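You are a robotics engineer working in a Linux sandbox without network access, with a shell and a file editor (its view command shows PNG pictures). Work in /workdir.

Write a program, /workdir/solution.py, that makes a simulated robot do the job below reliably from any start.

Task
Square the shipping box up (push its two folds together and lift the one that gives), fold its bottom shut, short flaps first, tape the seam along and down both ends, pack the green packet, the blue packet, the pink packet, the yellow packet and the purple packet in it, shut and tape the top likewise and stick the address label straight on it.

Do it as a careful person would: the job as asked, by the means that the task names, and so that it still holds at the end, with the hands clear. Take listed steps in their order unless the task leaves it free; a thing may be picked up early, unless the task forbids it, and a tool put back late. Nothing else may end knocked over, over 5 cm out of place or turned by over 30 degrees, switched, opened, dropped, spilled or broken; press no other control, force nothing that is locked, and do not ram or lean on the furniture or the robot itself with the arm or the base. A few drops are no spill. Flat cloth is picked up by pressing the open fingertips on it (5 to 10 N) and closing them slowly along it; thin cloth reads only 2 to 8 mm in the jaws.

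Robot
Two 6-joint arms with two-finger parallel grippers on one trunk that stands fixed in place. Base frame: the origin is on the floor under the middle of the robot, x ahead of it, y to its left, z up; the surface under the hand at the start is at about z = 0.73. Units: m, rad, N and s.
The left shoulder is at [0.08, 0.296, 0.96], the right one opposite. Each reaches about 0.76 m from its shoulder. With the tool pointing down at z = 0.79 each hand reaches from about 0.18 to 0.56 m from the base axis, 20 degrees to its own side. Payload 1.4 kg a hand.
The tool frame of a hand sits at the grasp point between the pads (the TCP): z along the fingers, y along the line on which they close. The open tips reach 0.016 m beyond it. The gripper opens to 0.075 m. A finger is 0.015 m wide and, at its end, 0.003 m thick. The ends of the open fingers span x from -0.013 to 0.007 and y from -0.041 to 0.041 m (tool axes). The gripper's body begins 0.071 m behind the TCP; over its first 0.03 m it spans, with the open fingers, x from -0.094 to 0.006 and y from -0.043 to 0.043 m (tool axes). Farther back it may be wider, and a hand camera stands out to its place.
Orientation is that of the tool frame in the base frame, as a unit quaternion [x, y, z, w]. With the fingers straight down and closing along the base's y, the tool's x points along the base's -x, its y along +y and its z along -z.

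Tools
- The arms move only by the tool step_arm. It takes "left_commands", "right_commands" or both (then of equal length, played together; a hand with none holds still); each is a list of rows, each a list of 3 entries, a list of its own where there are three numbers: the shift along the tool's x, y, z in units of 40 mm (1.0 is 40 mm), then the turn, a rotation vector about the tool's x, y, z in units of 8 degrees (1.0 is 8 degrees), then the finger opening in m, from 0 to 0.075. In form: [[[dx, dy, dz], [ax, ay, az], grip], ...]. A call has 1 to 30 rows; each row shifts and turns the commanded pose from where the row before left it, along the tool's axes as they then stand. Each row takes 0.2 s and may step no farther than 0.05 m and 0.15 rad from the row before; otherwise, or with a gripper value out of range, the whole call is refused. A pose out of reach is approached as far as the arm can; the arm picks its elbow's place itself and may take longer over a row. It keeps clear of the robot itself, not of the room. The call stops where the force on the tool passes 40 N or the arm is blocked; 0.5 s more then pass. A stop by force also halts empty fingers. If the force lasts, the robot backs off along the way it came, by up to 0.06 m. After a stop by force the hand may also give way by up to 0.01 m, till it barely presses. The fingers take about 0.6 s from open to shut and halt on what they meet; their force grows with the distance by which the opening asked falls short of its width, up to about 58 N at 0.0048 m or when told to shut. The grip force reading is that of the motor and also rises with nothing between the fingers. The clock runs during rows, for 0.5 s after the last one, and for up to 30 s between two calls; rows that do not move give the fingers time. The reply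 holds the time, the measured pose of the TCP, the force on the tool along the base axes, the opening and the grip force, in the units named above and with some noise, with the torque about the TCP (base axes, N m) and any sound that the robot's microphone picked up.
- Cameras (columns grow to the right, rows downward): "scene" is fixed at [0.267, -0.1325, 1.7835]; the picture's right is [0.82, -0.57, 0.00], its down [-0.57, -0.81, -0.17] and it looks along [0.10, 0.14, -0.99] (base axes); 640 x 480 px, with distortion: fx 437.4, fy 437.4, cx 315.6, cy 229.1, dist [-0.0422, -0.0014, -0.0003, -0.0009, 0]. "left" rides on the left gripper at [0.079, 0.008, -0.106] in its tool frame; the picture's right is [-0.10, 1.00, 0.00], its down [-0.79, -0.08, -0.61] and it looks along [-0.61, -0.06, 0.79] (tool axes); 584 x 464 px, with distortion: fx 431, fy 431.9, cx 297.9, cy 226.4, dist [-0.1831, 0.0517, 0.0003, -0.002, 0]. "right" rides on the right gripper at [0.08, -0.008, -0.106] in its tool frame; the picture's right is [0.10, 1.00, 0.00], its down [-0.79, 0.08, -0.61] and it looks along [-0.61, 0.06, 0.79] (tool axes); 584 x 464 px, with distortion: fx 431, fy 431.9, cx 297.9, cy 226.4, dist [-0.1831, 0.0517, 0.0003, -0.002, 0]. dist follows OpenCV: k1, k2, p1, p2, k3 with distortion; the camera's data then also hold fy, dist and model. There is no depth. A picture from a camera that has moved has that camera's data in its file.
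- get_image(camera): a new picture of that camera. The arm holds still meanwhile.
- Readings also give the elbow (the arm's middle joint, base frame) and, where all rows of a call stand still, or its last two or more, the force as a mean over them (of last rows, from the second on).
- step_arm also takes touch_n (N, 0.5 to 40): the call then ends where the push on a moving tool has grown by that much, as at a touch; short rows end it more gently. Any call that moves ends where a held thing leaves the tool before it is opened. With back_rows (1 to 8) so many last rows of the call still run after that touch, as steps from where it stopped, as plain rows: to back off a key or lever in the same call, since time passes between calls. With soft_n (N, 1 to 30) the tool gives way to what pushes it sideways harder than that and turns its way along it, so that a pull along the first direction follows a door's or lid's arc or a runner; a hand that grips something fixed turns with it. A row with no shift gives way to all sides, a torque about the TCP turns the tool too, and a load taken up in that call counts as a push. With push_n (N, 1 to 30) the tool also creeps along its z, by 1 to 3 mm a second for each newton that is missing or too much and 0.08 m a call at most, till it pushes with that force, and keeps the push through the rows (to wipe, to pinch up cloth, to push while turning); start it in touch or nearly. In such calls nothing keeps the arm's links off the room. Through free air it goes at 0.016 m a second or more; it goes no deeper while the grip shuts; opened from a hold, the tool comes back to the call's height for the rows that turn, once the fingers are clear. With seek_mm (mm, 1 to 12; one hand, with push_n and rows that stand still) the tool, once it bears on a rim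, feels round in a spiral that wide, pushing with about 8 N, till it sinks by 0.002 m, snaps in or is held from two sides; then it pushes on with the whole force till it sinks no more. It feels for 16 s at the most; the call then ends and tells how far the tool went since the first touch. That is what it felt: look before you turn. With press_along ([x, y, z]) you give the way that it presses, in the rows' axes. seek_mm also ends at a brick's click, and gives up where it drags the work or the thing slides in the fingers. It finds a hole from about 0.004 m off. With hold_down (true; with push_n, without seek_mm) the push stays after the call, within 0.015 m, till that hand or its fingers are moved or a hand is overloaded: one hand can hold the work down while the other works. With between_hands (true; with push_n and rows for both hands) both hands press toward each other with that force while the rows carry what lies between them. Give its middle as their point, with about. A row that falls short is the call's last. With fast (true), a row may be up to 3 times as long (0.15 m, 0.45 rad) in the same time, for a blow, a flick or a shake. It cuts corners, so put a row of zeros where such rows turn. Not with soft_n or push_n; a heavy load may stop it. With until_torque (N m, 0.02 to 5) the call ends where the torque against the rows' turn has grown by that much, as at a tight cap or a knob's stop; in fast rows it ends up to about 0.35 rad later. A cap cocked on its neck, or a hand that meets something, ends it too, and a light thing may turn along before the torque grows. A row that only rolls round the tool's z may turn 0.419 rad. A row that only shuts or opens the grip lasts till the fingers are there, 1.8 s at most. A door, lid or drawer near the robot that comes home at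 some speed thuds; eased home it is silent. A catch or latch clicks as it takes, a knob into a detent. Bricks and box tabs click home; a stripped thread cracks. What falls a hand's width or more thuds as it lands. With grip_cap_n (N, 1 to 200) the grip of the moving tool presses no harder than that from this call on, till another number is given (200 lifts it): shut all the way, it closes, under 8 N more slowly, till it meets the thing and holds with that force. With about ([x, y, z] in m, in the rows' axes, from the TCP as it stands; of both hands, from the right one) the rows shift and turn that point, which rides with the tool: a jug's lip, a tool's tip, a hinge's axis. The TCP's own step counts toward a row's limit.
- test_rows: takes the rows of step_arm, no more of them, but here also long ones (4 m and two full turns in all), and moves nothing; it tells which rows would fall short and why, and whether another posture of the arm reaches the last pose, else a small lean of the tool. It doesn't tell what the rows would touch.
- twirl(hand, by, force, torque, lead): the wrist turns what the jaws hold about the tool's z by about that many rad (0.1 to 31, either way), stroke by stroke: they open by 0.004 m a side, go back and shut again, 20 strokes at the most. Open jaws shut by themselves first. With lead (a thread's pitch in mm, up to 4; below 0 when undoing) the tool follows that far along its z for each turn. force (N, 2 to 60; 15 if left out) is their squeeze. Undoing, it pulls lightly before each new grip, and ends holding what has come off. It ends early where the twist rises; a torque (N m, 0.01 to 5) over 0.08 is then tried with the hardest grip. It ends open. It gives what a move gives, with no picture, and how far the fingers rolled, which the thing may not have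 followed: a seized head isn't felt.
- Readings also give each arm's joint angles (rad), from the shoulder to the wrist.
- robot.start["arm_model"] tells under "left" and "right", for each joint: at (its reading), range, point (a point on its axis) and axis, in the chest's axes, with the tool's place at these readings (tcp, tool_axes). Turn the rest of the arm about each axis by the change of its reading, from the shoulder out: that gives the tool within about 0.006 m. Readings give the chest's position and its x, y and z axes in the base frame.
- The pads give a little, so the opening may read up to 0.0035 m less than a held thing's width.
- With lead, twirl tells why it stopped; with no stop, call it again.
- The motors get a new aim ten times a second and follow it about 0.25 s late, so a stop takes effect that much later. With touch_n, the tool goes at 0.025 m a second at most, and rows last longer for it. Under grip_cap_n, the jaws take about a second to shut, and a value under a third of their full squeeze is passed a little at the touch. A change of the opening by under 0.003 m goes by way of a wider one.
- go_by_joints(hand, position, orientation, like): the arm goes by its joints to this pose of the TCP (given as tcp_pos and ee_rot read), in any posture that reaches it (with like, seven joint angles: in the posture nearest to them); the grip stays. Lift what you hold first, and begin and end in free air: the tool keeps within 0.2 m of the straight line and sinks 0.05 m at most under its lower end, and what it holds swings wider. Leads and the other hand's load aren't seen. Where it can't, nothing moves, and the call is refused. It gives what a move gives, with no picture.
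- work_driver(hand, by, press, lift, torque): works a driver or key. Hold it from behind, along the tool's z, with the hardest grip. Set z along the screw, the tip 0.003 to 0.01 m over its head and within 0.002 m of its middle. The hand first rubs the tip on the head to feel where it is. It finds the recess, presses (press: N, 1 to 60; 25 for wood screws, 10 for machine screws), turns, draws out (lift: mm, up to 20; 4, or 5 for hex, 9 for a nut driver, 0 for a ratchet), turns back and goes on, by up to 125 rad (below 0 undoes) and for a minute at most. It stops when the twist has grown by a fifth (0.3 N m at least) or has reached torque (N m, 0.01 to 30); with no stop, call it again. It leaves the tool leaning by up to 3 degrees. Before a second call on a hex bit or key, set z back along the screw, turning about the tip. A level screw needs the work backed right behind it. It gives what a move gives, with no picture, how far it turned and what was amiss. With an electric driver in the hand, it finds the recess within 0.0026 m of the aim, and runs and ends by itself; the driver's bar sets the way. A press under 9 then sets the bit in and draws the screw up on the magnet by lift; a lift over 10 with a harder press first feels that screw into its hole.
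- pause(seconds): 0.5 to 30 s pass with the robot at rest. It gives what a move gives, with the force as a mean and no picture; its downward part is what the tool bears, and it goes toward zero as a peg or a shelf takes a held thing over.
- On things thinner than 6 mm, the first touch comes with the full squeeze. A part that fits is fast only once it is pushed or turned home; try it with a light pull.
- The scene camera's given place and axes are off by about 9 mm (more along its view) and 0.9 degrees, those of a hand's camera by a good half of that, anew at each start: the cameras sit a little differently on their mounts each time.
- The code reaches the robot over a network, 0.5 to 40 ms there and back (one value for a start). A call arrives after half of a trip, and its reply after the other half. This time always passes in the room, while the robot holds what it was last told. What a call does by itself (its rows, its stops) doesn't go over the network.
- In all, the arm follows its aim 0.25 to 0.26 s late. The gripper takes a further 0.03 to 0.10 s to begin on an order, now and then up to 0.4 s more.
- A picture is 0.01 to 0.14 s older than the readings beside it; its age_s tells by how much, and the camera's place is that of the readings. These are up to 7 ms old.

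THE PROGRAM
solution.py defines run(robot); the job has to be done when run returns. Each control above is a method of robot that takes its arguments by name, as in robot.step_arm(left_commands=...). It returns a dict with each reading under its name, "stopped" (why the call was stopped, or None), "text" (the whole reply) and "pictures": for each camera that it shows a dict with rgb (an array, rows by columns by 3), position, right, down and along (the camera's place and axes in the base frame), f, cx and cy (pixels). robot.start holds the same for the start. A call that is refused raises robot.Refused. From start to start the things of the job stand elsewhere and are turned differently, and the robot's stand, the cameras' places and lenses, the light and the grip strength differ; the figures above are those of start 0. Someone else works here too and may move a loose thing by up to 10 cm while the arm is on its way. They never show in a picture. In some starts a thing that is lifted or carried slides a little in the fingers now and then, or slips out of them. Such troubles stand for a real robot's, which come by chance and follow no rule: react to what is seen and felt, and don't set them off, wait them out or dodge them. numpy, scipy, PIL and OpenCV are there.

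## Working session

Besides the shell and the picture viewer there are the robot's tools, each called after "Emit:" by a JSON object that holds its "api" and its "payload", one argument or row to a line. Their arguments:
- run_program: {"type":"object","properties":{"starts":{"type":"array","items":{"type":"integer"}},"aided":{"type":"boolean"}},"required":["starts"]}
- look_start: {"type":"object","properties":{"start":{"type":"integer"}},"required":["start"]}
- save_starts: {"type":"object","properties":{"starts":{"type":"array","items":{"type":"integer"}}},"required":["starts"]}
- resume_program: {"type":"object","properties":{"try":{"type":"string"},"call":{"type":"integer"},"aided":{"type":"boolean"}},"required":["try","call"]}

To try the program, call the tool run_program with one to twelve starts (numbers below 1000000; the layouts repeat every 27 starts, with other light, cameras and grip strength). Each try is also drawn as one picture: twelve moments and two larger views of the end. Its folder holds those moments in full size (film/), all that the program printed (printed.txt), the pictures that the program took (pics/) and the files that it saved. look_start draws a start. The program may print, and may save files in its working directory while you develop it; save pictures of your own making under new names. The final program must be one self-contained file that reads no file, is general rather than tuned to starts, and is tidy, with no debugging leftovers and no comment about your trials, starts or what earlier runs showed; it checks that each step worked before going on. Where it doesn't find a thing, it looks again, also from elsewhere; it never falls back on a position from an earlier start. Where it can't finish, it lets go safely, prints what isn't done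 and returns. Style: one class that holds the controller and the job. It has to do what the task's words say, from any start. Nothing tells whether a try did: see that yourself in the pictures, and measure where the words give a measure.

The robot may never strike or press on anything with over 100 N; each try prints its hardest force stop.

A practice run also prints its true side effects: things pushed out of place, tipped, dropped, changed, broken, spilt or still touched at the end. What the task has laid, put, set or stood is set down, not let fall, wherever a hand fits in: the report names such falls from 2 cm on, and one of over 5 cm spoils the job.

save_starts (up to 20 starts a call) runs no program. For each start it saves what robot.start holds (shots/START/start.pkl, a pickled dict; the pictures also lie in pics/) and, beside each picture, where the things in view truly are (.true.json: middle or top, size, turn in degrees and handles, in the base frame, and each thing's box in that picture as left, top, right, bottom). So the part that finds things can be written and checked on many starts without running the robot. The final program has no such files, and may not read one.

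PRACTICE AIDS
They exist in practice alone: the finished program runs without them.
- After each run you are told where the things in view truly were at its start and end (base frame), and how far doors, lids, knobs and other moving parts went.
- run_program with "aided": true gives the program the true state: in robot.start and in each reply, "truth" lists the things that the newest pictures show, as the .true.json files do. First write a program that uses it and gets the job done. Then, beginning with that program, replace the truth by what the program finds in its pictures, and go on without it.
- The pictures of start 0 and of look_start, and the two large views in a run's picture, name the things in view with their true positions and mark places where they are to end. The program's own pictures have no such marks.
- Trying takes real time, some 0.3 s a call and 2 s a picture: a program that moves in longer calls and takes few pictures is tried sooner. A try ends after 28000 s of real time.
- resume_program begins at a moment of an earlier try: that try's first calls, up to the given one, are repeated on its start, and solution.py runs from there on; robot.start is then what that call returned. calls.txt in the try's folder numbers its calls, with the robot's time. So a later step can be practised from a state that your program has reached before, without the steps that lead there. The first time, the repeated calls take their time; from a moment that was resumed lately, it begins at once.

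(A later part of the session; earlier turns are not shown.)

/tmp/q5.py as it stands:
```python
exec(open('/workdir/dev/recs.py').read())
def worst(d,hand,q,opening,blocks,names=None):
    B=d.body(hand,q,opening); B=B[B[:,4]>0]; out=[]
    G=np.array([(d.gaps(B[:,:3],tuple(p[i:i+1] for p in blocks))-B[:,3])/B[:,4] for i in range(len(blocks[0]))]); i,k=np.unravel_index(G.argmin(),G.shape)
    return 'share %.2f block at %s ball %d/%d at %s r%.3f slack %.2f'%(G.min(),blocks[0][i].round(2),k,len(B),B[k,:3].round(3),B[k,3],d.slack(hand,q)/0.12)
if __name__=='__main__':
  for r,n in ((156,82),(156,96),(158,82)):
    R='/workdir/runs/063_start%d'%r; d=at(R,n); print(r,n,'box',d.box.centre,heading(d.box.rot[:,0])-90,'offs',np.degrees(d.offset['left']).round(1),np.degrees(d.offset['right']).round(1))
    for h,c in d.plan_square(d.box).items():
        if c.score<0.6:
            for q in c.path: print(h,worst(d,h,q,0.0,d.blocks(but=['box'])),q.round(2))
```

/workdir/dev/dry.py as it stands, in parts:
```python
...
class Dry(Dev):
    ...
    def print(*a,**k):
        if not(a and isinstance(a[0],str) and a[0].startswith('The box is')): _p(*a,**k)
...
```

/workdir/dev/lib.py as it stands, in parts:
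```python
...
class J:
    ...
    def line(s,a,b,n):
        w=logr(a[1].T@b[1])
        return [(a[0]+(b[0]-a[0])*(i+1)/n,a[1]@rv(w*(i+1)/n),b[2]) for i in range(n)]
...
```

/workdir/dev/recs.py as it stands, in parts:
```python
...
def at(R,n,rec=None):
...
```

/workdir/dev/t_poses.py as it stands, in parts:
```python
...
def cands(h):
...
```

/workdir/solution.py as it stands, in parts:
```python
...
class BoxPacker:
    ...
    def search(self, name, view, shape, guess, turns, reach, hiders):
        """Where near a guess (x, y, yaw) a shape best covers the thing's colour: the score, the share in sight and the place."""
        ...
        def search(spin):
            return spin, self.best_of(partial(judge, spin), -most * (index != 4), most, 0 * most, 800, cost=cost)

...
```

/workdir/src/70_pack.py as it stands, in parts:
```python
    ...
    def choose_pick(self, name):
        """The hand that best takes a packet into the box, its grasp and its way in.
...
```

```bash
cd /workdir && tail -12 /tmp/dry/log24.txt | cut -c1-200; grep -E "PLACE" /tmp/dry/log20.txt | cut -c1-60; cat > /tmp/r7.py <<'E'
exec(open('/tmp/q5.py').read().split("if __name__")[0])
import time
for R,n,name in (('/workdir/runs/064_start186',413,'purple'),('/workdir/runs/064_start186',599,'purple'),('/workdir/runs/064_start172',291,'pink'),('/workdir/runs/064_start172',421,'pink')):
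    d=at(R,n); d.misses=Counter({name:int(n==421)}); d.drags=Counter(); d.least_room=0
    for f in ('park','grasp','set_down','move','take_stock','steer'): setattr(d,f,lambda *a,**k:None)
    d.approach=lambda name,**c: print('   approach',{h:(round(p.score,2),p.values.round(2)) for h,p in c.items()})
    d.draw_past_box=lambda *a: print('   past box')
    t=time.time()
    try:
        h,pick,place=d.choose_pick(name); print(R[-3:],n,h,round(pick.score,2),pick.values.round(0),round(place.score,2),'%.0fs'%(time.time()-t))
    except Setback as e: print(e)
E
python3 /tmp/r7.py 2>&1 | cut -c1-150
```

```text
#117 STEP 5 packing the green packet t=0 cpu=0
#117 SETBACK CRASH Traceback (most recent call last):
  File "sol", line 2611, in run
  File "sol", line 2349, in pack
  File "sol", line 2266, in in_box
KeyError: 'green'

#110 PLACE green left held 0 0.50 [ 3.317  1.722  3.897  0.0
#110 PLACE green right held 0 0.51 [  3.992  -2.426   0.808 
#110 PLACE green left held 36 0.49 [ 0.748  1.895  1.994  0.
#124 PLACE blue left held 0 0.81 [ -0.053 -24.655   1.209   
#124 PLACE blue right held 0 0.38 [  4.318 -27.079  -3.888  
#124 PLACE blue left held 36 0.73 [ -0.417 -24.957  -0.181  
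#138 PLACE pink left held 0 0.93 [  0.833  -7.24   -0.059   
#138 PLACE pink right held 0 0.68 [ 2.971 -3.914 -1.529 -0.0
#138 PLACE pink left held 48 0.72 [  0.56   -7.202  -0.814  
#150 PLACE yellow left held 0 0.35 [-10.377   4.135   0.048 
#150 PLACE yellow right held 0 0.41 [-9.021  0.219  0.067 -0
#154 PLACE yellow right held 14 0.29 [-9.004  3.653  0.18   
#166 PLACE purple left held 0 -0.82 [ 13.203   2.535  -0.147
#166 PLACE purple right held 0 0.40 [-13.072   0.601  -0.142
#166 PLACE purple right held 32 0.00 [ -6.683   1.975  -0.13
#166 PLACE purple right held -26 0.51 [-13.918   1.358   1.8
#413 PLACE purple left held 0 -0.84 [14.659  1.256  0.078 -0.     0.011 22.527 30.675  6.058  0.034 -0.021]
#413 PLACE purple right held 0 0.41 [-12.32    0.603   0.073  -0.001   0.014 -16.565 -36.873   5.968  -0.004  -0.029]
#413 PLACE purple right held 44 -0.09 [ -6.663   1.262  -0.298  -0.005   0.014   7.69  -25.518  -1.719   0.009  -0.004]
#413 RELAYED True purple [ 0.38  -0.097] 50 [ 0.364 -0.117] 16 3s
#413 PLACE purple right held 7 0.34 [-11.034   1.143  -0.012   0.      0.014 -14.635 -24.156  -8.747  -0.053  -0.039]
186 413 right 0.97 [ 7. -2.  0.] 0.34 22s
#599 PLACE purple left held 0 -0.99 [32.09  -2.456 -0.044  0.002  0.004  8.651 -4.236  2.411  0.025  0.04 ]
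#599 PLACE purple right held 0 0.40 [-13.509   2.24   -0.117  -0.002   0.013 -10.572 -30.481   4.538   0.001  -0.038]
#599 PLACE purple right held 20 0.17 [ -9.088   0.722  -0.61   -0.      0.014  -3.635 -34.347  -0.309  -0.025  -0.024]
#599 RELAYED False purple [0.502 0.045] 50 [0.502 0.045] 50 16s
#599 DRAGGED False purple [0.502 0.045] [0.502 0.045]
   past box
#599 RELAYED True purple [0.502 0.045] 50 [ 0.347 -0.117] 17 5s
#599 PLACE purple right held 0 0.40 [-13.991   1.445   0.055  -0.005   0.012  -6.767 -16.712   1.943  -0.042  -0.033]
186 599 right 0.98 [ 0. -3.  0.] 0.4 39s
#291 PLACE pink left held 0 0.92 [-0.167  6.362  0.222 -0.     0.005 -6.785 34.345 -1.352 -0.003 -0.03 ]
#291 PLACE pink right held 0 0.39 [  4.619 -13.432  -8.     -0.008   0.006  30.372   7.253   2.962  -0.033  -0.002]
#291 RELAYED False pink [ 0.758 -0.171] 52 [ 0.758 -0.171] 52 0s
   approach {'right': (np.float64(0.16), array([ -0.  ,   0.  , 109.74,   7.31,  44.05,  44.19]))}
#291 DRAGGED True pink [ 0.758 -0.171] [ 0.744 -0.092]
#291 RELAYED False pink [ 0.744 -0.092] 52 [ 0.744 -0.092] 52 0s
   approach {'right': (np.float64(0.21), array([-0.01,  0.  , 83.28,  5.18, 44.14, 38.88]))}
#291 DRAGGED True pink [ 0.744 -0.092] [0.634 0.098]
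#291 PLACE pink left held 43 0.80 [ 1.034  5.849  1.099  0.     0.002 -3.354 31.669 -9.287  0.007 -0.002]
172 291 left 0.72 [ 43. -15.  -8.] 0.8 55s
#421 PLACE pink left held 0 0.93 [ 0.235  6.372  0.989 -0.     0.    -2.959 26.733 -6.089  0.002 -0.027]
#421 PLACE pink right held 0 0.14 [  5.944 -13.779  -3.68   -0.004   0.006  32.54  -20.857  -3.733  -0.033  -0.015]
#421 RELAYED False pink [ 0.759 -0.126] 51 [ 0.759 -0.126] 51 0s
   approach {'right': (np.float64(0.23), array([  0.01,  -0.  , -64.76,  30.86,  53.65,  25.89]))}
#421 DRAGGED True pink [ 0.759 -0.126] [ 0.552 -0.051]
#421 RELAYED True pink [ 0.552 -0.051] 51 [ 0.4   -0.127] 18 2s
#421 PLACE pink left held -5 0.89 [ 1.205  4.844 -0.094  0.     0.01  30.935 35.842 -0.143 -0.007 -0.002]
172 421 left 0.94 [-5. -5.  2.] 0.89 53s
```

```bash
cd /workdir && python3 dev/mk.py final && python3 - <<'E'
import ast,re
s=open('/workdir/solution.py').read(); L=s.split('\n')
print(len(L),'lines; longest',sorted(((len(l),i+1) for i,l in enumerate(L)),reverse=True)[:8], sum(len(l)>140 for l in L), sum(len(l)>130 for l in L), sum(len(l)>120 for l in L))
t=ast.parse(s)
names=[n.name for n in ast.walk(t) if isinstance(n,(ast.FunctionDef,ast.ClassDef))]+[x.id for n in t.body if isinstance(n,ast.Assign) for tt in n.targets for x in ast.walk(tt) if isinstance(x,ast.Name)]
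print('unused',[n for n in set(names) if len(re.findall(r'\b%s\b'%n,s))<2])
attrs=set(re.findall(r'self\.(\w+)',s)); print('attr once',[a for a in attrs if len(re.findall(r'\b%s\b'%a,s))<2])
print([n.name for n in t.body if isinstance(n,(ast.FunctionDef,ast.ClassDef))])
for i,l in enumerate(L):
    if re.search(r'print\(|open\(|truth|trial|layout|\bstarts\b|debug',l): print(i+1,l.strip()[:150])
E
python3 -m pyflakes solution.py 2>/dev/null | head; sed -n 22,200p src/00_head.py
```

```text
2505 lines; longest [(148, 1423), (147, 1990), (146, 2443), (146, 1656), (145, 1655), (145, 1542), (143, 2453), (143, 2146)] 14 66 205
unused ['on_plane', '__init__']
attr once []
['Setback', 'Halted', 'Slipped', 'unit', 'turn', 'spun', 'about', 'turn_of', 'axes', 'leaning', 'heading', 'touch', 'skew', 'cross', 'stack', 'placed', 'BoxPacker', 'run']
742 """Bring one hand or both to the starts of their routes to a thing."""
1408 def pop_open(self, ways, height):
1435 elif not self.pop_open(ways, height):
2485 print("%s: %s" % (title, trouble))
2500 print("Not done: " + ", ".join(title for title, _ in steps) if steps else "The box is packed, taped and labelled.")
LINKS = np.array([[0.0, 0.0, 0.264], [-0.06, 0.0, 0.245], [0.0, 0.0, 0.074]])  # of an arm that points straight up
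WRIST_TO_TCP = np.array([0.044, 0.0, 0.1662])
FINGER = np.array([(0.012, -0.0045, 0.02), (0.012, 0.0105, 0.02), (-0.02, -0.0045, 0.02), (0.012, 0.0245, -0.06),
                   (-0.07, -0.0045, -0.07), (0.012, -0.0045, -0.07), (-0.07, 0.0525, -0.07)])  # a hull round a shut finger
STIFFNESS = np.array([80.0, 80.0, 80.0, 10.0, 10.0, 10.0])  # N m per rad
MOST_STRAIN = 0.465  # rad by which the aim may be turned beyond the hand
MOST_LAG = (0.05, 0.004)  # how far the aim may stay beyond the hand before the arm counts as blocked, and how much more per N
FRICTION = np.array([0.005, 0.012, 0.0125, 0.009, 0.008, 0.007])  # rad by which a joint trails its aim

# Postures (joint readings, the same for both arms): out of the way, and a tour that shows every joint's offset.
PARK = np.array([-0.45, -0.5, 1.9, 1.1, 1.57, 0.0])
TOUR = np.array([[0.0, -0.5, 1.9, 1.2, 1.5, -1.7], [0.7, -0.1, 2.4, 0.1, 2.2, -1.7], [0.9, 0.7, 1.2, 1.1, 2.3, -1.8],
                 [0.7, 0.7, 1.1, 0.9, 1.4, -1.3], [-0.1, 0.7, 1.4, 1.2, 0.8, -0.1], [0.4, 0.0, 2.3, 0.0, 0.8, 1.8],
                 [-0.1, 0.5, 1.4, 1.4, 0.8, 1.8], [0.9, 0.5, 1.1, 1.3, 1.8, 1.6], [0.3, 0.0, 1.7, 1.3, 1.5, 0.3]])

# A waypoint: the TCP, the tool's axes, the opening (None keeps it) and the force (and torque) to push with.
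Way = namedtuple("Way", "place rot opening push", defaults=(None, (0.0, 0.0, 0.0)))

# The outcome of a search: how roomy the best route is, the route, its joint readings and its parameters.
Choice = namedtuple("Choice", "score route path values")

# The outcome of a look: whether the thing was recognised, how well, what share of it is in sight, and its pose.
Sighting = namedtuple("Sighting", "sure merit seen pose")

# The box. Its axes run along the seam, from the front wall to the back wall, and from the bottom to the top.
# Walls are in the order left, right, front, back; flaps[0] are the bottom's angles (0 open, 90 shut), flaps[1] the top's.
Box = namedtuple("Box", "centre rot skew flaps")
LENGTH, WIDTH, CARD, FLAP = 0.24, 0.17, 0.0035, 0.086
END = LENGTH / 2 + CARD
SHORT, LONG = (0, 1), (2, 3)
HALF_HEIGHT = np.array([0.047, 0.047, 0.0505, 0.0505])
REACH = (0.066, 0.066, 0.07, 0.07)  # how far from its crease a flap is pushed
SPRUNG = 50  # the angle to which long flaps spring back
OVERFOLD = 146  # the angle at which the short flaps are held, so that they spring back to shut
SPREAD = 0.055  # the opening with which one hand holds both long flaps
CREASE = ([0, 16, 60, 100, 150], [0, 1.9, 2.1, 1.7, 1.1])  # a flap's angle, and its moment in N m per m of crease
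SQUEEZE = 7.0  # with which both hands hold the box to roll it
ROLLING, LIFTS = np.r_[0, 0, np.linspace(0, 1, 7), 1, 1], np.r_[0, 0, [0.03] * 7, 0, 0]  # the stages of a roll
FLOOR = TABLE + 2 * CARD

PACKETS = {"green": (0.08, 0.05, 0.032), "blue": (0.082, 0.052, 0.03), "pink": (0.068, 0.044, 0.024),
           "yellow": (0.075, 0.046, 0.028), "purple": (0.074, 0.05, 0.024)}
# The short flaps stay shut only if they are bent far down inside, so the packets lie in two layers across the box's middle.
# A slot is a place along the seam, across it and above the floor, and a turn from the seam.
SLOTS = {"green": (0.0, 0.008, 0.0, 0), "blue": (0.0, -0.055, 0.0, 0), "pink": (0.0, 0.002, 0.0, 0),
         "yellow": (0.0, 0.041, 0.032, 90), "purple": (0.0, -0.041, 0.03, 90)}
# The hand can't set packets down at the long walls, so it pushes them there by opening its fingers beside them.
# The fingertips' steps are given as a place across the seam, a height and an opening.
SHOVES = {"green": ((-0.03, 0.05, 0.0), (-0.03, 0.017, 0.0), (-0.015, 0.017, 0.03), (-0.008, 0.017, OPEN), (-0.008, 0.05, 0.06)),
          "blue": ((0.004, 0.05, 0.0), (0.004, 0.017, 0.0), (0.002, 0.017, 0.03), (0.0, 0.017, 0.06), (0.0, 0.05, 0.05))}
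NAMES = {name: name + " packet" for name in PACKETS} | {"box": "box", "gun": "tape gun", "label": "label"}
PACKING = (0.355, 0.09, 74)  # the box's place and the heading of its seam with which both hands best reach into it
ENTRY = (0, 0.14, 0.27, 0.39, 0.5, 0.64, 0.78, 0.89, 1)  # the stages of the way down into the box
BITE = 0.014  # how far below a packet's top the fingertips go

LABEL = np.array([0.114, 0.076])
PINCH = 0.015  # how much of the label's end the fingers take

# The tape gun lying on its side: x to its nose, z up, from the middle of its outline.
ROLLER, ROLLER_RADIUS = np.array([0.139, -0.051, 0.0]), 0.012
ROLL, ROLL_RADIUS = np.array([0.035, 0.008, 0.0]), 0.054
HANDLE = np.array([-0.055, -0.0175, -0.019])  # where the fingertips go
RIM, RIM_RADIUS = np.array([0.0345, 0.01, 0.024]), 0.056  # the upper edge of the roll
FOOT = np.linspace([-0.0265, -0.027, -0.024], [-0.0265, -0.019, -0.024], 5)  # the front edge of the handle's foot
LEANS = {False: (15, 45), True: (-15, 30)}  # with which the hand clears the roll, in a forward grasp and a backward one
BACKWARD_LEAN = 8.0
TAILS = (0.055, 0.047)  # how far the bottom's tape and the top's go down the end walls
WALL_PRESS, TOP_PRESS = 4.7, 6.0  # enough to stick the tape, too little to twist the gun in the jaws
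HOLD_PRESS = 13.5  # with which the right hand holds the box meanwhile
LAST_TILT, CUT_TILT = -52.0, -28.0  # on the far wall the blade stands clear at the first and bites at the second
GUN_MASS, GUN_BALANCE, GUN_HEIGHT = 0.47, np.array([-0.01, -0.005, 0.0]), 0.029

# The palest colours that count fully, as the logarithms of red and of blue over green, against the table's grey.
HUES = {"green": (-0.24, -0.19), "blue": (-0.15, 0.13), "pink": (0.16, 0.057), "yellow": (0.05, -0.36), "purple": (0.06, 0.11),
        "box": (0.11, -0.19), "gun": (0.5, -0.075)}
CELL = 0.003  # of a plan: a picture as it falls on a level plane, rows along x and columns along y
PLAN_X, PLAN_Y = np.arange(0.05, 0.95, CELL), np.arange(-0.45, 0.85, CELL)

# Solid things are blocks: a centre, axes and half sizes. A loose thing has them in its own frame, whose origin
# is so high, and is known by the outline of its coloured parts.
UPRIGHT = np.eye(3)
FIXED = [(np.array([0.5, 0.0, TABLE - 0.5]), UPRIGHT, np.array([2.0, 2.0, 0.5])),
         (np.array([0.055, 0.0, 0.85]), UPRIGHT, np.array([0.115, 0.41, 0.04])),
         (np.array([-0.02, 0.0, 1.3]), UPRIGHT, np.array([0.04, 0.04, 0.45])),
         *((ARM_ROOT * [1, side, 1] + Z * 0.94, UPRIGHT, np.array([0.042, 0.042, 0.06])) for side in (1, -1))]
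HEIGHTS = {name: TABLE + size[2] / 2 for name, size in PACKETS.items()} | {"gun": TABLE + GUN_HEIGHT, "label": TABLE + 0.075}
SOLIDS = {name: [(np.zeros(3), UPRIGHT, np.array(size) / 2)] for name, size in PACKETS.items()} | {
    "label": [((0.026, 0.0, -0.0375), UPRIGHT, (0.059, 0.06, 0.0375)), ((-0.028, 0.0, -0.013), UPRIGHT, (0.029, 0.038, 0.015))],
    "gun": [((-0.093, -0.017, 0.0), UPRIGHT, (0.062, 0.012, 0.016)), (ROLL, UPRIGHT, (ROLL_RADIUS, ROLL_RADIUS, GUN_HEIGHT)),
            ((0.115, -0.03, 0.0), UPRIGHT, (0.038, 0.033, GUN_HEIGHT))]}
OUTLINES = SOLIDS | {
    "label": [(np.zeros(3), UPRIGHT, (*LABEL / 2, 0.0003))],
    "gun": [((-0.09, -0.0175, 0.0), UPRIGHT, (0.063, 0.009, 0.015))] + [
        (ROLL + Z * (GUN_HEIGHT - 0.002), Rotation.from_euler("z", yaw, degrees=True).as_matrix(), (0.0365, 0.0065, 0.001))
        for yaw in range(0, 180, 20)]}
BERTH = 0.016  # the room that moving parts want around them
TRIES = 7  # of each step of the job


class Setback(Exception):
    """A step can't be done as things stand."""


class Halted(Setback):
    """The robot has ended a move early without touching anything."""


class Slipped(Setback):
    """What a hand held has left its fingers."""


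def unit(v):
    v = np.asarray(v, float)
    return v / np.sqrt(v @ v)


def turn(vector):
    """Rotation matrix of a rotation vector."""
    return cv2.Rodrigues(np.asarray(vector, float))[0]


def spun(axis, angles):
    """Rotation matrices about the x, y or z axis (0, 1, 2)."""
    out, i, k = np.zeros(np.shape(angles) + (3, 3)), (axis + 1) % 3, (axis + 2) % 3
    cos, sin = np.cos(angles), np.sin(angles)
    out[..., axis, axis], out[..., i, i], out[..., k, k], out[..., k, i], out[..., i, k] = 1, cos, cos, sin, -sin
    return out


def about(axis, degrees):
    return turn(unit(axis) * np.radians(degrees))


def turn_of(matrix):
    """Rotation vector of a rotation matrix."""
    return Rotation.from_matrix(matrix).as_rotvec()


def axes(z, y):
    """Tool axes with the fingers along z, closing as nearly as possible along y."""
    z = unit(z)
    y = unit(y - z * np.dot(y, z))
    return np.array([cross(y, z), y, z]).T


def leaning(forward, leftward, spin=0.0):
    """Tool axes with the fingers down, leaning toward +x and +y and spun about the vertical by so many degrees."""
    return axes([np.tan(np.radians(forward)), np.tan(np.radians(leftward)), -1], about(Z, spin) @ Y)


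def heading(v):
    return np.degrees(np.arctan2(v[1], v[0]))


def touch(point, rot, opening=None, push=(0.0, 0.0, 0.0)):
    """The waypoint that brings the fingertips to a point."""
    return Way(point - rot[:, 2] * 0.015, rot, opening, np.array(push, float))


def skew(v):
    out = np.zeros(v.shape[:-1] + (3, 3))
    out[..., 2, 1], out[..., 0, 2], out[..., 1, 0] = v[..., 0], v[..., 1], v[..., 2]
    return out - np.swapaxes(out, -1, -2)


def cross(a, b):
    return a[..., [1, 2, 0]] * b[..., [2, 0, 1]] - a[..., [2, 0, 1]] * b[..., [1, 2, 0]]


def stack(blocks):
    return tuple(np.array(part) for part in zip(*blocks))


def placed(blocks, centre, rot):
    """Blocks that are given in a thing's own frame, in the base frame."""
    return [(centre + rot @ middle, rot @ own, np.array(half)) for middle, own, half in blocks]
```

```bash
cd /workdir && grep -n "def on_plane" -B2 -A8 src/*.py | cut -c1-170; grep -ln on_plane dev/*.py; cat > dev/wrap.py <<'E'
"""wrap over-long lines of src/ at brackets, keeping the syntax tree"""
import glob,tokenize,io,ast
W=130
files=sorted(glob.glob('/workdir/src/*.py'))
text=''.join('#FILE %s\n'%f+open(f).read() for f in files); before=ast.dump(ast.parse(text)); skip=set()
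while True:
    L=text.split('\n'); todo=[i for i,l in enumerate(L) if len(l)>W and l not in skip]
    if not todo: break
    row=todo[0]+1; line=L[row-1]; toks=[t for t in tokenize.generate_tokens(io.StringIO(text).readline)]
    st=[]; cands=[]
    for k,t in enumerate(toks):
        if t.start[0]>row: break
        if t.start[0]==row and st and toks[k-1].end[0]==row and t.type!=tokenize.COMMENT and t.type!=tokenize.NL:
            prev=toks[k-1].string; col=st[-1]
            kind=0 if t.string=='for' else 1 if prev==',' else 1 if t.string in('and','or','if','else') else 2 if t.string in('+','-') and line[t.end[1]]==' ' else None
            lam=prev==',' and any(x.string in('for','lambda') and not any(y.string in('in',':') for y in toks[j:k]) for j,x in list(enumerate(toks))[max(0,k-12):k])
            if kind is not None and not lam and len(line[:t.start[1]].rstrip())<=W and col+len(line)-t.start[1]<=W and t.start[1]-col>8:
                cands.append((len(st)+0.3*kind+0.8*(len(line)-t.start[1]<12),-t.start[1],col))
        if t.string in '([{' and t.type==tokenize.OP: st.append(t.end[1] if toks[k+1].type!=tokenize.NL else len(t.line)-len(t.line.lstrip())+4)
        if t.string in ')]}' and t.type==tokenize.OP: st.pop()
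    if not cands or '  # ' in line: skip.add(line); continue
    _,at,col=min(cands); at=-at
    L[row-1:row]=[line[:at].rstrip(),' '*col+line[at:]]; text='\n'.join(L)
assert ast.dump(ast.parse(text))==before
for part in text.split('#FILE ')[1:]:
    f,body=part.split('\n',1); open(f,'w').write(body)
for l in skip: print(len(l),l)
E
cp -r src /tmp/src_065a; python3 dev/wrap.py; diff -r /tmp/src_065a src | grep '^>' | cut -c3- | head -130
```

```text
src/30_calib.py-39-        return rays / np.linalg.norm(rays, axis=1)[:, None]
src/30_calib.py-40-
src/30_calib.py:41:    def on_plane(self, view, pixels, height):
src/30_calib.py-42-        rays = self.rays(view, pixels)
src/30_calib.py-43-        return view["place"] + rays * ((height - view["place"][2]) / rays[:, 2:])
src/30_calib.py-44-
src/30_calib.py-45-    def clear_of_robot(self, view):
src/30_calib.py-46-        """Mask of the pixels that the arms do not cover."""
src/30_calib.py-47-        mask, focal = np.full(view["rgb"].shape[:2], 255, np.uint8), self.lens[view["name"]][0][0, 0]
src/30_calib.py-48-        for hand in HANDS:
src/30_calib.py-49-            if hand == view["name"]:
145                 tool = about(outward, aside * np.sign(along @ [1, 1, 0]) * SIDE[hand]) @ about(along, -lean) @ axes(-Z, outward) @ about(Z, spin)
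133         """Values for a place of the box that has room and suits the arms: the score, the values and the routes that plan() finds."""
138                                                rot=about(Z, (bearing - heading(axis)) * share) @ about(axis, 90 * share) @ box.rot), lift)
132         """Take the right hand off the seam and onto its route to another hold. As it lets up, its wrist turns away from the gun."""
135         """Take a packet with whichever hand can, and lay it where its pose is worth enough. Returns whether there was such a place."""
131         """A last row that keeps an arm from seeming blocked: the motors take a load over from the friction, or a push is eased."""
131         """Give both hands the same lever on the long flaps, or one flap folds alone. Fingertips bear with one of their corners."""
137         """How far the joints are from the nearest end of their range. The more a wrist is bent in, the sooner a stretched arm shakes."""
133         self.drags, self.misses = Counter(), Counter()  # how often a hand has tried to draw each thing nearer, and how often in vain
135         self.fixed.append((np.array([self.edge - 0.23, 0.77, 0.5]), UPRIGHT, np.array([0.2, 0.3, 0.47])))  # furniture beside the robot
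134         """Whether the robot would take an arm that rests with a share of its push for blocked: far off its aim, with little force."""
        return np.linalg.norm(self.forward(hand, q + strain)[0]
                              - self.target(hand)[0]) > MOST_LAG[0] + MOST_LAG[1] * np.linalg.norm(force)
            self.aim[hand], self.goal[hand], self.lead[hand], self.push[hand] = (a + (b - a) * share
                                                                                 for a, b in zip(before, after))
                rows += [here + (there - here) * np.interp(t, clock, shares)
                         for t in np.linspace(0, clock[-1], int(clock[-1]) + 2)[1:]]
        balls = np.vstack([self.hand_shape(round(self.grip[hand] if opening is None else opening, 3))]
                          + [self.cargo[hand]] * laden)
        return np.vstack([balls, np.c_[links, np.full((len(links), 2), [0.04, BERTH])],
                          np.c_[motor, np.full((3, 2), [0.033, BERTH])]])
        found = self.fixed + [block for name, pose in self.things.items() if name not in but
                              for block in placed(SOLIDS[name], *pose)]
        shares = [min(self.clearance(self.panels(box), ["box", *but]), (box.centre[0] - self.edge - 0.05) / BERTH)
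                  for box in states]
                best = sorted(best + [Choice(min(score, enough) - price, route, path, guess)],
                              key=lambda choice: -choice.score)[:5]
                if (room(q) < np.minimum(wanted, (tight + 3.3 * np.linalg.norm((marks - q) * reach,
                                                                               axis=1)[:, None]).min(0))).any():
        self.check(min(choice.score for choice in choices.values()) > self.least_room,
                   "there is no room to get at the " + NAMES[name])
                scores = total(seen - 0.35 * known,
                               kernel=np.float32(inside[window])) - total(seen, kernel=np.float32(ring[window]))
                self.sample(view["clear"],
                            self.project(view, points[index, None] + sides[index, None] * offsets[::4, None])) == 255).all(1)]
                step = np.linalg.solve(jac.T * trust @ jac + np.eye(len(step)),
                                       jac.T * trust @ offsets + (guess - values) / spread)
        return [box._replace(centre=box.centre + ([x, y, box.centre[2]] - box.centre) * share,
                             rot=about(Z, swing * share) @ box.rot)
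        points, best = points[(points[:, 0] > self.box.centre[0] + 0.15) & (points[:, 2] > TABLE
                                                                            + 0.04) & (points[:, 1] > -0.12)], []
        spread = [0.01, 0.01, 8, 8][:4 if name == "box" and len(views) > 1 and not expected.flaps.any()
                                    and expected.skew > 20 else 3]
        return [(np.r_[centre[:2], TABLE + np.abs(lying[2]) @ PACKETS[name] / 2], lying)
                for lying in (UPRIGHT, about(X, 90), about(Y, 90))]
        return seen, [name] * moved + [other for other in others if self.follow(other, views[:1], 0.007)[1]
                                       and other not in self.lost]
                self.move_both(0.06, [ways(0, 0, 5, 0.003, level + 0.01), ways(0, 0, 2, 0.003, level + 0.001),
                                      ways(0, 0, 0, 0.014, level + 0.003)])
        self.maybe = [self.lying_box(*np.mean([way.place[:2] for way in ways(skew, 0).values()], 0),
                                     heading(box.rot[:, 0]) - 90, skew)
                    for (centre, rot, _), depth in zip((self.upper_flap(state, index) for state in states),
                                                       [-0.025] + [0.02] * 5 + [-0.025])]
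                plans += [(hand, self.choose(hand, partial(route, index, spin), [-0.08, -60], [0.08, 60], scenes, tries=40))
                          for spin in (1, -1)]
            plans.append(self.choose(hand, route, [spin - 45, -40, 40, 10, -15, -45, -45, -30],
                                     [spin + 45, 40, 70, 60, 40, 45, 45, 30],
        fence = np.array([(*middle + frame @ [0.016, b, h], 0, 0) for b in np.arange(-0.08, 0.09, 0.02)
                          for h in np.arange(0, 0.2, 0.02)])
        return dict(right=right,
                    left=self.plan_fold("left", SHORT, states, tracks["left"], [self.body("right", q, 0.0) for q in right.path]))
        scenes = [self.blocks(state)
                  for state in states[:2]] + [self.blocks(self.with_flaps(LONG, state.flaps[self.upper_end(), 2] - 12))
                return [touch(centre + rot @ [0, reach - FLAP / 2, -gap], tool, 0.0, rot[:, 2] * force)
                        for (centre, rot, _), reach, gap, force in
        right = self.plan_beside(slice(6), route, [0.0, 42, 42, 55, 10], [0.09, 54, 75, 90, 25],
                                 [self.blocks(state) for state in states],
            self.move(0.08, **{hand: choice.route[1::-1] if min(bends) < 25
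                               else Way(self.pose(hand)[0] + Z * 0.06, self.pose(hand)[1])
        self.move(0.06, right=[Way(*(a + (b - a) * share for a, b in zip(*right[7:9])))
                               for share in np.minimum(np.arange(8) / 5, 1)] + [hold])
            contrast = np.mean([[seen(image, points - out * step) - seen(image, points + out * step)
                                 for image, points, out in edges]
        return max(self.plan_grasps((pose, lean, backward))[0] for backward, leans in LEANS.items()
                   for lean in np.linspace(*leans, 4))
                                                  *[(there, BACKWARD_LEAN, True)] * ready, floor=np.inf
                                                  if room < floor else floor)
            choice = self.best_of(partial(judge, ready, backward), [least, 0.33, 0, -100], [most, 0.58, 0.08, 30],
                                  [20, 0.48, 0, -30], 400)
            choice = max((self.best_of(partial(judge, backward), [least], [most], [20], 30)
                          for backward, (least, most) in LEANS.items()),
            *((along, 0, tilt, 0, TOP_PRESS)
              for along, tilt in ((0.03 - END, 0), (-0.06, 0), (0, -10), (0.06, -25), (0.085, LAST_TILT))),
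        near = self.roll_tape(0.03, (-END - 0.014, -tail, 0, -90), (-END, -tail, 0, -90),
                              *[(-END, -tail, 0, -90, WALL_PRESS)] * 4,
        self.move(0.12, right=[touch(tips, tool), touch(tips + Z * 0.02, tool), hold.route[0],
                               self.bear_down("right", hold.route[1], HOLD_PRESS)])
        far = self.roll_tape(0.05, (last, level, LAST_TILT), (END + 0.018, level, LAST_TILT),
                             (END + 0.004, level - 0.014, LAST_TILT, 90))
        self.check("rip" in near and "rip" in far + cut and top.count("rip") >= 6 and "snap" not in top + far,
                   "the tape has a gap")
        return stack(self.solids(but=but)
                     + [(centre + rot[:, 2] * 0.015, rot, half + [0.003, 0, 0.015]) for centre, rot, half in flaps])
            if min(gaps[-1], min(firm_gaps)
                   + 0.007) < wanted or np.any(way(1)[:2] < np.minimum([self.edge + 0.05, self.rim] - centre[:2], 0)):
            steps = ((0, 0.025, 0 * Z), (0, 0.003, 0 * Z), (0, 0.001, press), (0.5, 0.001, draw), (1, 0.001, draw),
                     (1, 0.001, 0 * Z),
            return [touch(top + way(share) + Z * up,
                          about(Z, yaw) @ about(Y, 180 - lean - (last_lean - lean) * share) @ about(Z, spin),
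                plan = self.choose(hand, partial(route, square, way), [-u, -v, -180, ahead - 60, 0, 0],
                                   [u, v, 180, ahead + 60, 65, 65],
            score, route, path = self.rate(hand, self.carried(picks[hand].route, (centre, rot), pose(*values)), scenes,
                                           None, floor)
            plan = self.best_of(partial(judge, hand), [self.edge + 0.06, self.rim, -120], [0.62, 0.45, 120],
                                [*centre[:2], 0], 400, 0.85)
        for end, speed, most in ((len(route) // 2 - 1, 0.09, 0.016), (len(route) - 4, 0.06, 0.014),
                                 (len(route) - 2, 0.04, 0.024)):
        elif np.linalg.norm(self.things[name][0]
                            - self.slot(name)[0]) > 0.02 and name not in self.lost and self.things[name][1][2, 2] > 0.5:
        self.check(not self.locate("label", [self.look("scene")], self.things["label"], 0.01).sure,
                   "the label is still on its feeder")
            return [self.nip(spot + frame @ (X * (LABEL[0] / 2 - back) - about(Y, angle) @ X * free + Z * up), frame,
                             pitch, opening)
        self.check(self.in_box("label") and abs(self.things["label"][1][:, 0] @ self.box.rot[:, 1]) < 0.15,
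                   "the label isn't straight on the box")
            self.send({hand: [(self.joints(hand), 0.0 if self.holding[hand]
                               else np.clip(self.state[hand + "_finger_gap"] + 0.008, 0.02, OPEN),
                 ("sealing the bottom", self.seal), ("laying the tape gun down", self.clear_hands),
                 ("turning the box over", self.turn_over),
                 ("sealing the top", self.seal), ("laying the tape gun down", self.clear_hands),
                 ("sticking the label", self.label_box)]
```

```bash
cd /workdir && for p in "self.forward(hand, q + strain)\[0\]$" "self.push\[hand\] = (a + (b - a) \* share$" "marks - q) \* reach,$" "scores = total(seen - 0.35" "self.sample(view\[\"clear\"\],$" "points\[:, 2\] > TABLE$" "spread = \[0.01, 0.01, 8, 8\]" "scenes = \[self.blocks(state)$" "for (centre, rot, _), reach, gap, force in" "floor=np.inf$" "min(firm_gaps)$" "steps = ((0, 0.025" "elif np.linalg.norm(self.things\[name\]\[0\]$" "self.send({hand: \[(self.joints(hand), 0.0" "aside \* np.sign(along" "rot=about(Z, (bearing" "steps = \[(\"finding" "return seen, \[name\] \* moved" "np.vstack(\[self.hand_shape"; do grep -n -B1 -A3 -- "$p" src/*.py | sed 's/^src\/\(..\)[a-z_]*.py[-:][0-9]*[-:]/\1|/'; echo; done
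```

```text
20|        force = np.linalg.lstsq(self.wrench_map(hand, q)[0], STIFFNESS * strain, rcond=None)[0][:3]
20|        return np.linalg.norm(self.forward(hand, q + strain)[0]
20|                              - self.target(hand)[0]) > MOST_LAG[0] + MOST_LAG[1] * np.linalg.norm(force)
20|
20|    def settling_row(self, hand):

20|            share = 1 - min(1.0, float(short[3]) / (step + 1e-6)) * (hand == short[1])
20|            self.aim[hand], self.goal[hand], self.lead[hand], self.push[hand] = (a + (b - a) * share
20|                                                                                 for a, b in zip(before, after))
20|            self.adrift.add(hand)
20|        raise Halted("a pose is out of reach")

25|                q = a + (b - a) * share / count
25|                if (room(q) < np.minimum(wanted, (tight + 3.3 * np.linalg.norm((marks - q) * reach,
25|                                                                               axis=1)[:, None]).min(0))).any():
25|                    return False
25|            return True

35|                total = partial(cv2.filter2D, ddepth=-1, anchor=(column - left, row - top), borderType=cv2.BORDER_CONSTANT)
35|                scores = total(seen - 0.35 * known,
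35|                               kernel=np.float32(inside[window])) - total(seen, kernel=np.float32(ring[window]))
35|                _, score, _, (k, i) = cv2.minMaxLoc(scores, near)
35|                found.append((score / (0.65 * inside.sum() + 1) - doubt * abs(turned),

35|            index = index[(self.first_hit(eye, points[index], hiders) > 0.99) & (
35|                self.sample(view["clear"],
35|                            self.project(view, points[index, None] + sides[index, None] * offsets[::4, None])) == 255).all(1)]
35|        if not len(index):
35|            return index, sides[index], np.zeros(0), np.zeros(0)

42|        """The leaflet that leans behind the work, as a wide wall through the features on it."""
42|        points, best = points[(points[:, 0] > self.box.centre[0] + 0.15) & (points[:, 2] > TABLE
42|                                                                            + 0.04) & (points[:, 1] > -0.12)], []
42|        for _ in range(300 * (len(points) > 8)):
42|            a, b, c = points[self.random.choice(len(points), 3, replace=False)]

42|        hiders, most = self.solids(but=[name]), {"box": 30, "gun": 180}.get(name, 90) * (reach > 0.02)
42|        spread = [0.01, 0.01, 8, 8][:4 if name == "box" and len(views) > 1 and not expected.flaps.any()
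42|                                    and expected.skew > 20 else 3]
42|
42|        def pose(x, y, yaw, skewed=0.0):

55|        states = [self.with_flaps(LONG, value) for value in (angle, angle, angle, -8, -18 - 0.7 * max(angle, 3))]
55|        scenes = [self.blocks(state)
55|                  for state in states[:2]] + [self.blocks(self.with_flaps(LONG, state.flaps[self.upper_end(), 2] - 12))
55|                                                                 for state in states[2:]]
55|        for hand in HANDS[::-1]:

55|                return [touch(centre + rot @ [0, reach - FLAP / 2, -gap], tool, 0.0, rot[:, 2] * force)
55|                        for (centre, rot, _), reach, gap, force in
55|                        zip(flaps, (0.11, 0.068, 0.068, 0.068, 0.068), (0.02, 0.02, 0.003, 0.003, 0.003), (0, 0, 0, 4, 7))]
55|
55|            plans[hand] = max((self.choose(hand, route, [spin - 40, -10, 10], [spin + 40, 30, 55], scenes, others, tries=200)

60|            score, route, path = self.plan_grasps((self.things["gun"], lean, backward), (there, lean, backward),
60|                                                  *[(there, BACKWARD_LEAN, True)] * ready, floor=np.inf
60|                                                  if room < floor else floor)
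60|            return min(score, room), route, path
60|

70|            wanted = min(0.012, gaps[0] - 0.001)
70|            if min(gaps[-1], min(firm_gaps)
70|                   + 0.007) < wanted or np.any(way(1)[:2] < np.minimum([self.edge + 0.05, self.rim] - centre[:2], 0)):
70|                return np.inf
70|            return np.linalg.norm(way(0.5)) * 2 + 0.6 * (min(gaps) < wanted) + 0.3 * (way(1)[0] > 0.05)

70|                spin = square * round(spin / square)
70|            steps = ((0, 0.025, 0 * Z), (0, 0.003, 0 * Z), (0, 0.001, press), (0.5, 0.001, draw), (1, 0.001, draw),
70|                     (1, 0.001, 0 * Z),
70|                     (1, 0.025, 0 * Z))
70|            return [touch(top + way(share) + Z * up,

70|            self.fetch(name, *self.choose_pick(name))
70|        elif np.linalg.norm(self.things[name][0]
70|                            - self.slot(name)[0]) > 0.02 and name not in self.lost and self.things[name][1][2, 2] > 0.5:
70|            hand, pick, place = self.choose_pick(name)
70|            if pick.score > 0.2 and place.score > 0:

80|        with suppress(Setback):
80|            self.send({hand: [(self.joints(hand), 0.0 if self.holding[hand]
80|                               else np.clip(self.state[hand + "_finger_gap"] + 0.008, 0.02, OPEN),
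80|                               np.zeros(6))] * 5 for hand in self.free_hands()}, grip_cap_n=200)
80|        for hand, name in self.holding.items():

55|            def route(spin, lean, aside):
55|                tool = about(outward, aside * np.sign(along @ [1, 1, 0]) * SIDE[hand]) @ about(along, -lean) @ axes(-Z, outward) @ about(Z, spin)
55|                return [touch(centre + rot @ [0, reach - FLAP / 2, -gap], tool, 0.0, rot[:, 2] * force)
55|                        for (centre, rot, _), reach, gap, force in
55|                        zip(flaps, (0.11, 0.068, 0.068, 0.068, 0.068), (0.02, 0.02, 0.003, 0.003, 0.003), (0, 0, 0, 4, 7))]

50|        return [self.set_on_table(box._replace(centre=box.centre + ([x, y, 0] - box.centre) * share,
50|                                               rot=about(Z, (bearing - heading(axis)) * share) @ about(axis, 90 * share) @ box.rot), lift)
50|                for share, lift in zip(ROLLING, LIFTS)]
50|
50|    def plan_roll(self, pair, states):

80|    def work(self):
80|        steps = [("finding the things", self.get_bearings), ("squaring the box", self.stand_on_top),
80|                 ("sealing the bottom", self.seal), ("laying the tape gun down", self.clear_hands),
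80|                 ("turning the box over", self.turn_over),
80|                 *(("packing the " + NAMES[name], partial(self.pack, name)) for name in PACKETS),

42|        others = [other for other in ("box", *self.things) if other != name and other not in self.holding.values()]
42|        return seen, [name] * moved + [other for other in others if self.follow(other, views[:1], 0.007)[1]
42|                                       and other not in self.lost]
42|
42|    def take_stock(self, name="box", closely=False):

25|        tcp, rot, points, spins = self.forward(hand, q + self.offset[hand])
25|        balls = np.vstack([self.hand_shape(round(self.grip[hand] if opening is None else opening, 3))]
25|                          + [self.cargo[hand]] * laden)
25|        balls[:, :3] = tcp + balls[:, :3] @ rot.T
25|        shares, fore = np.linspace(0, 1, 7)[:, None], points[3] - points[2]
```

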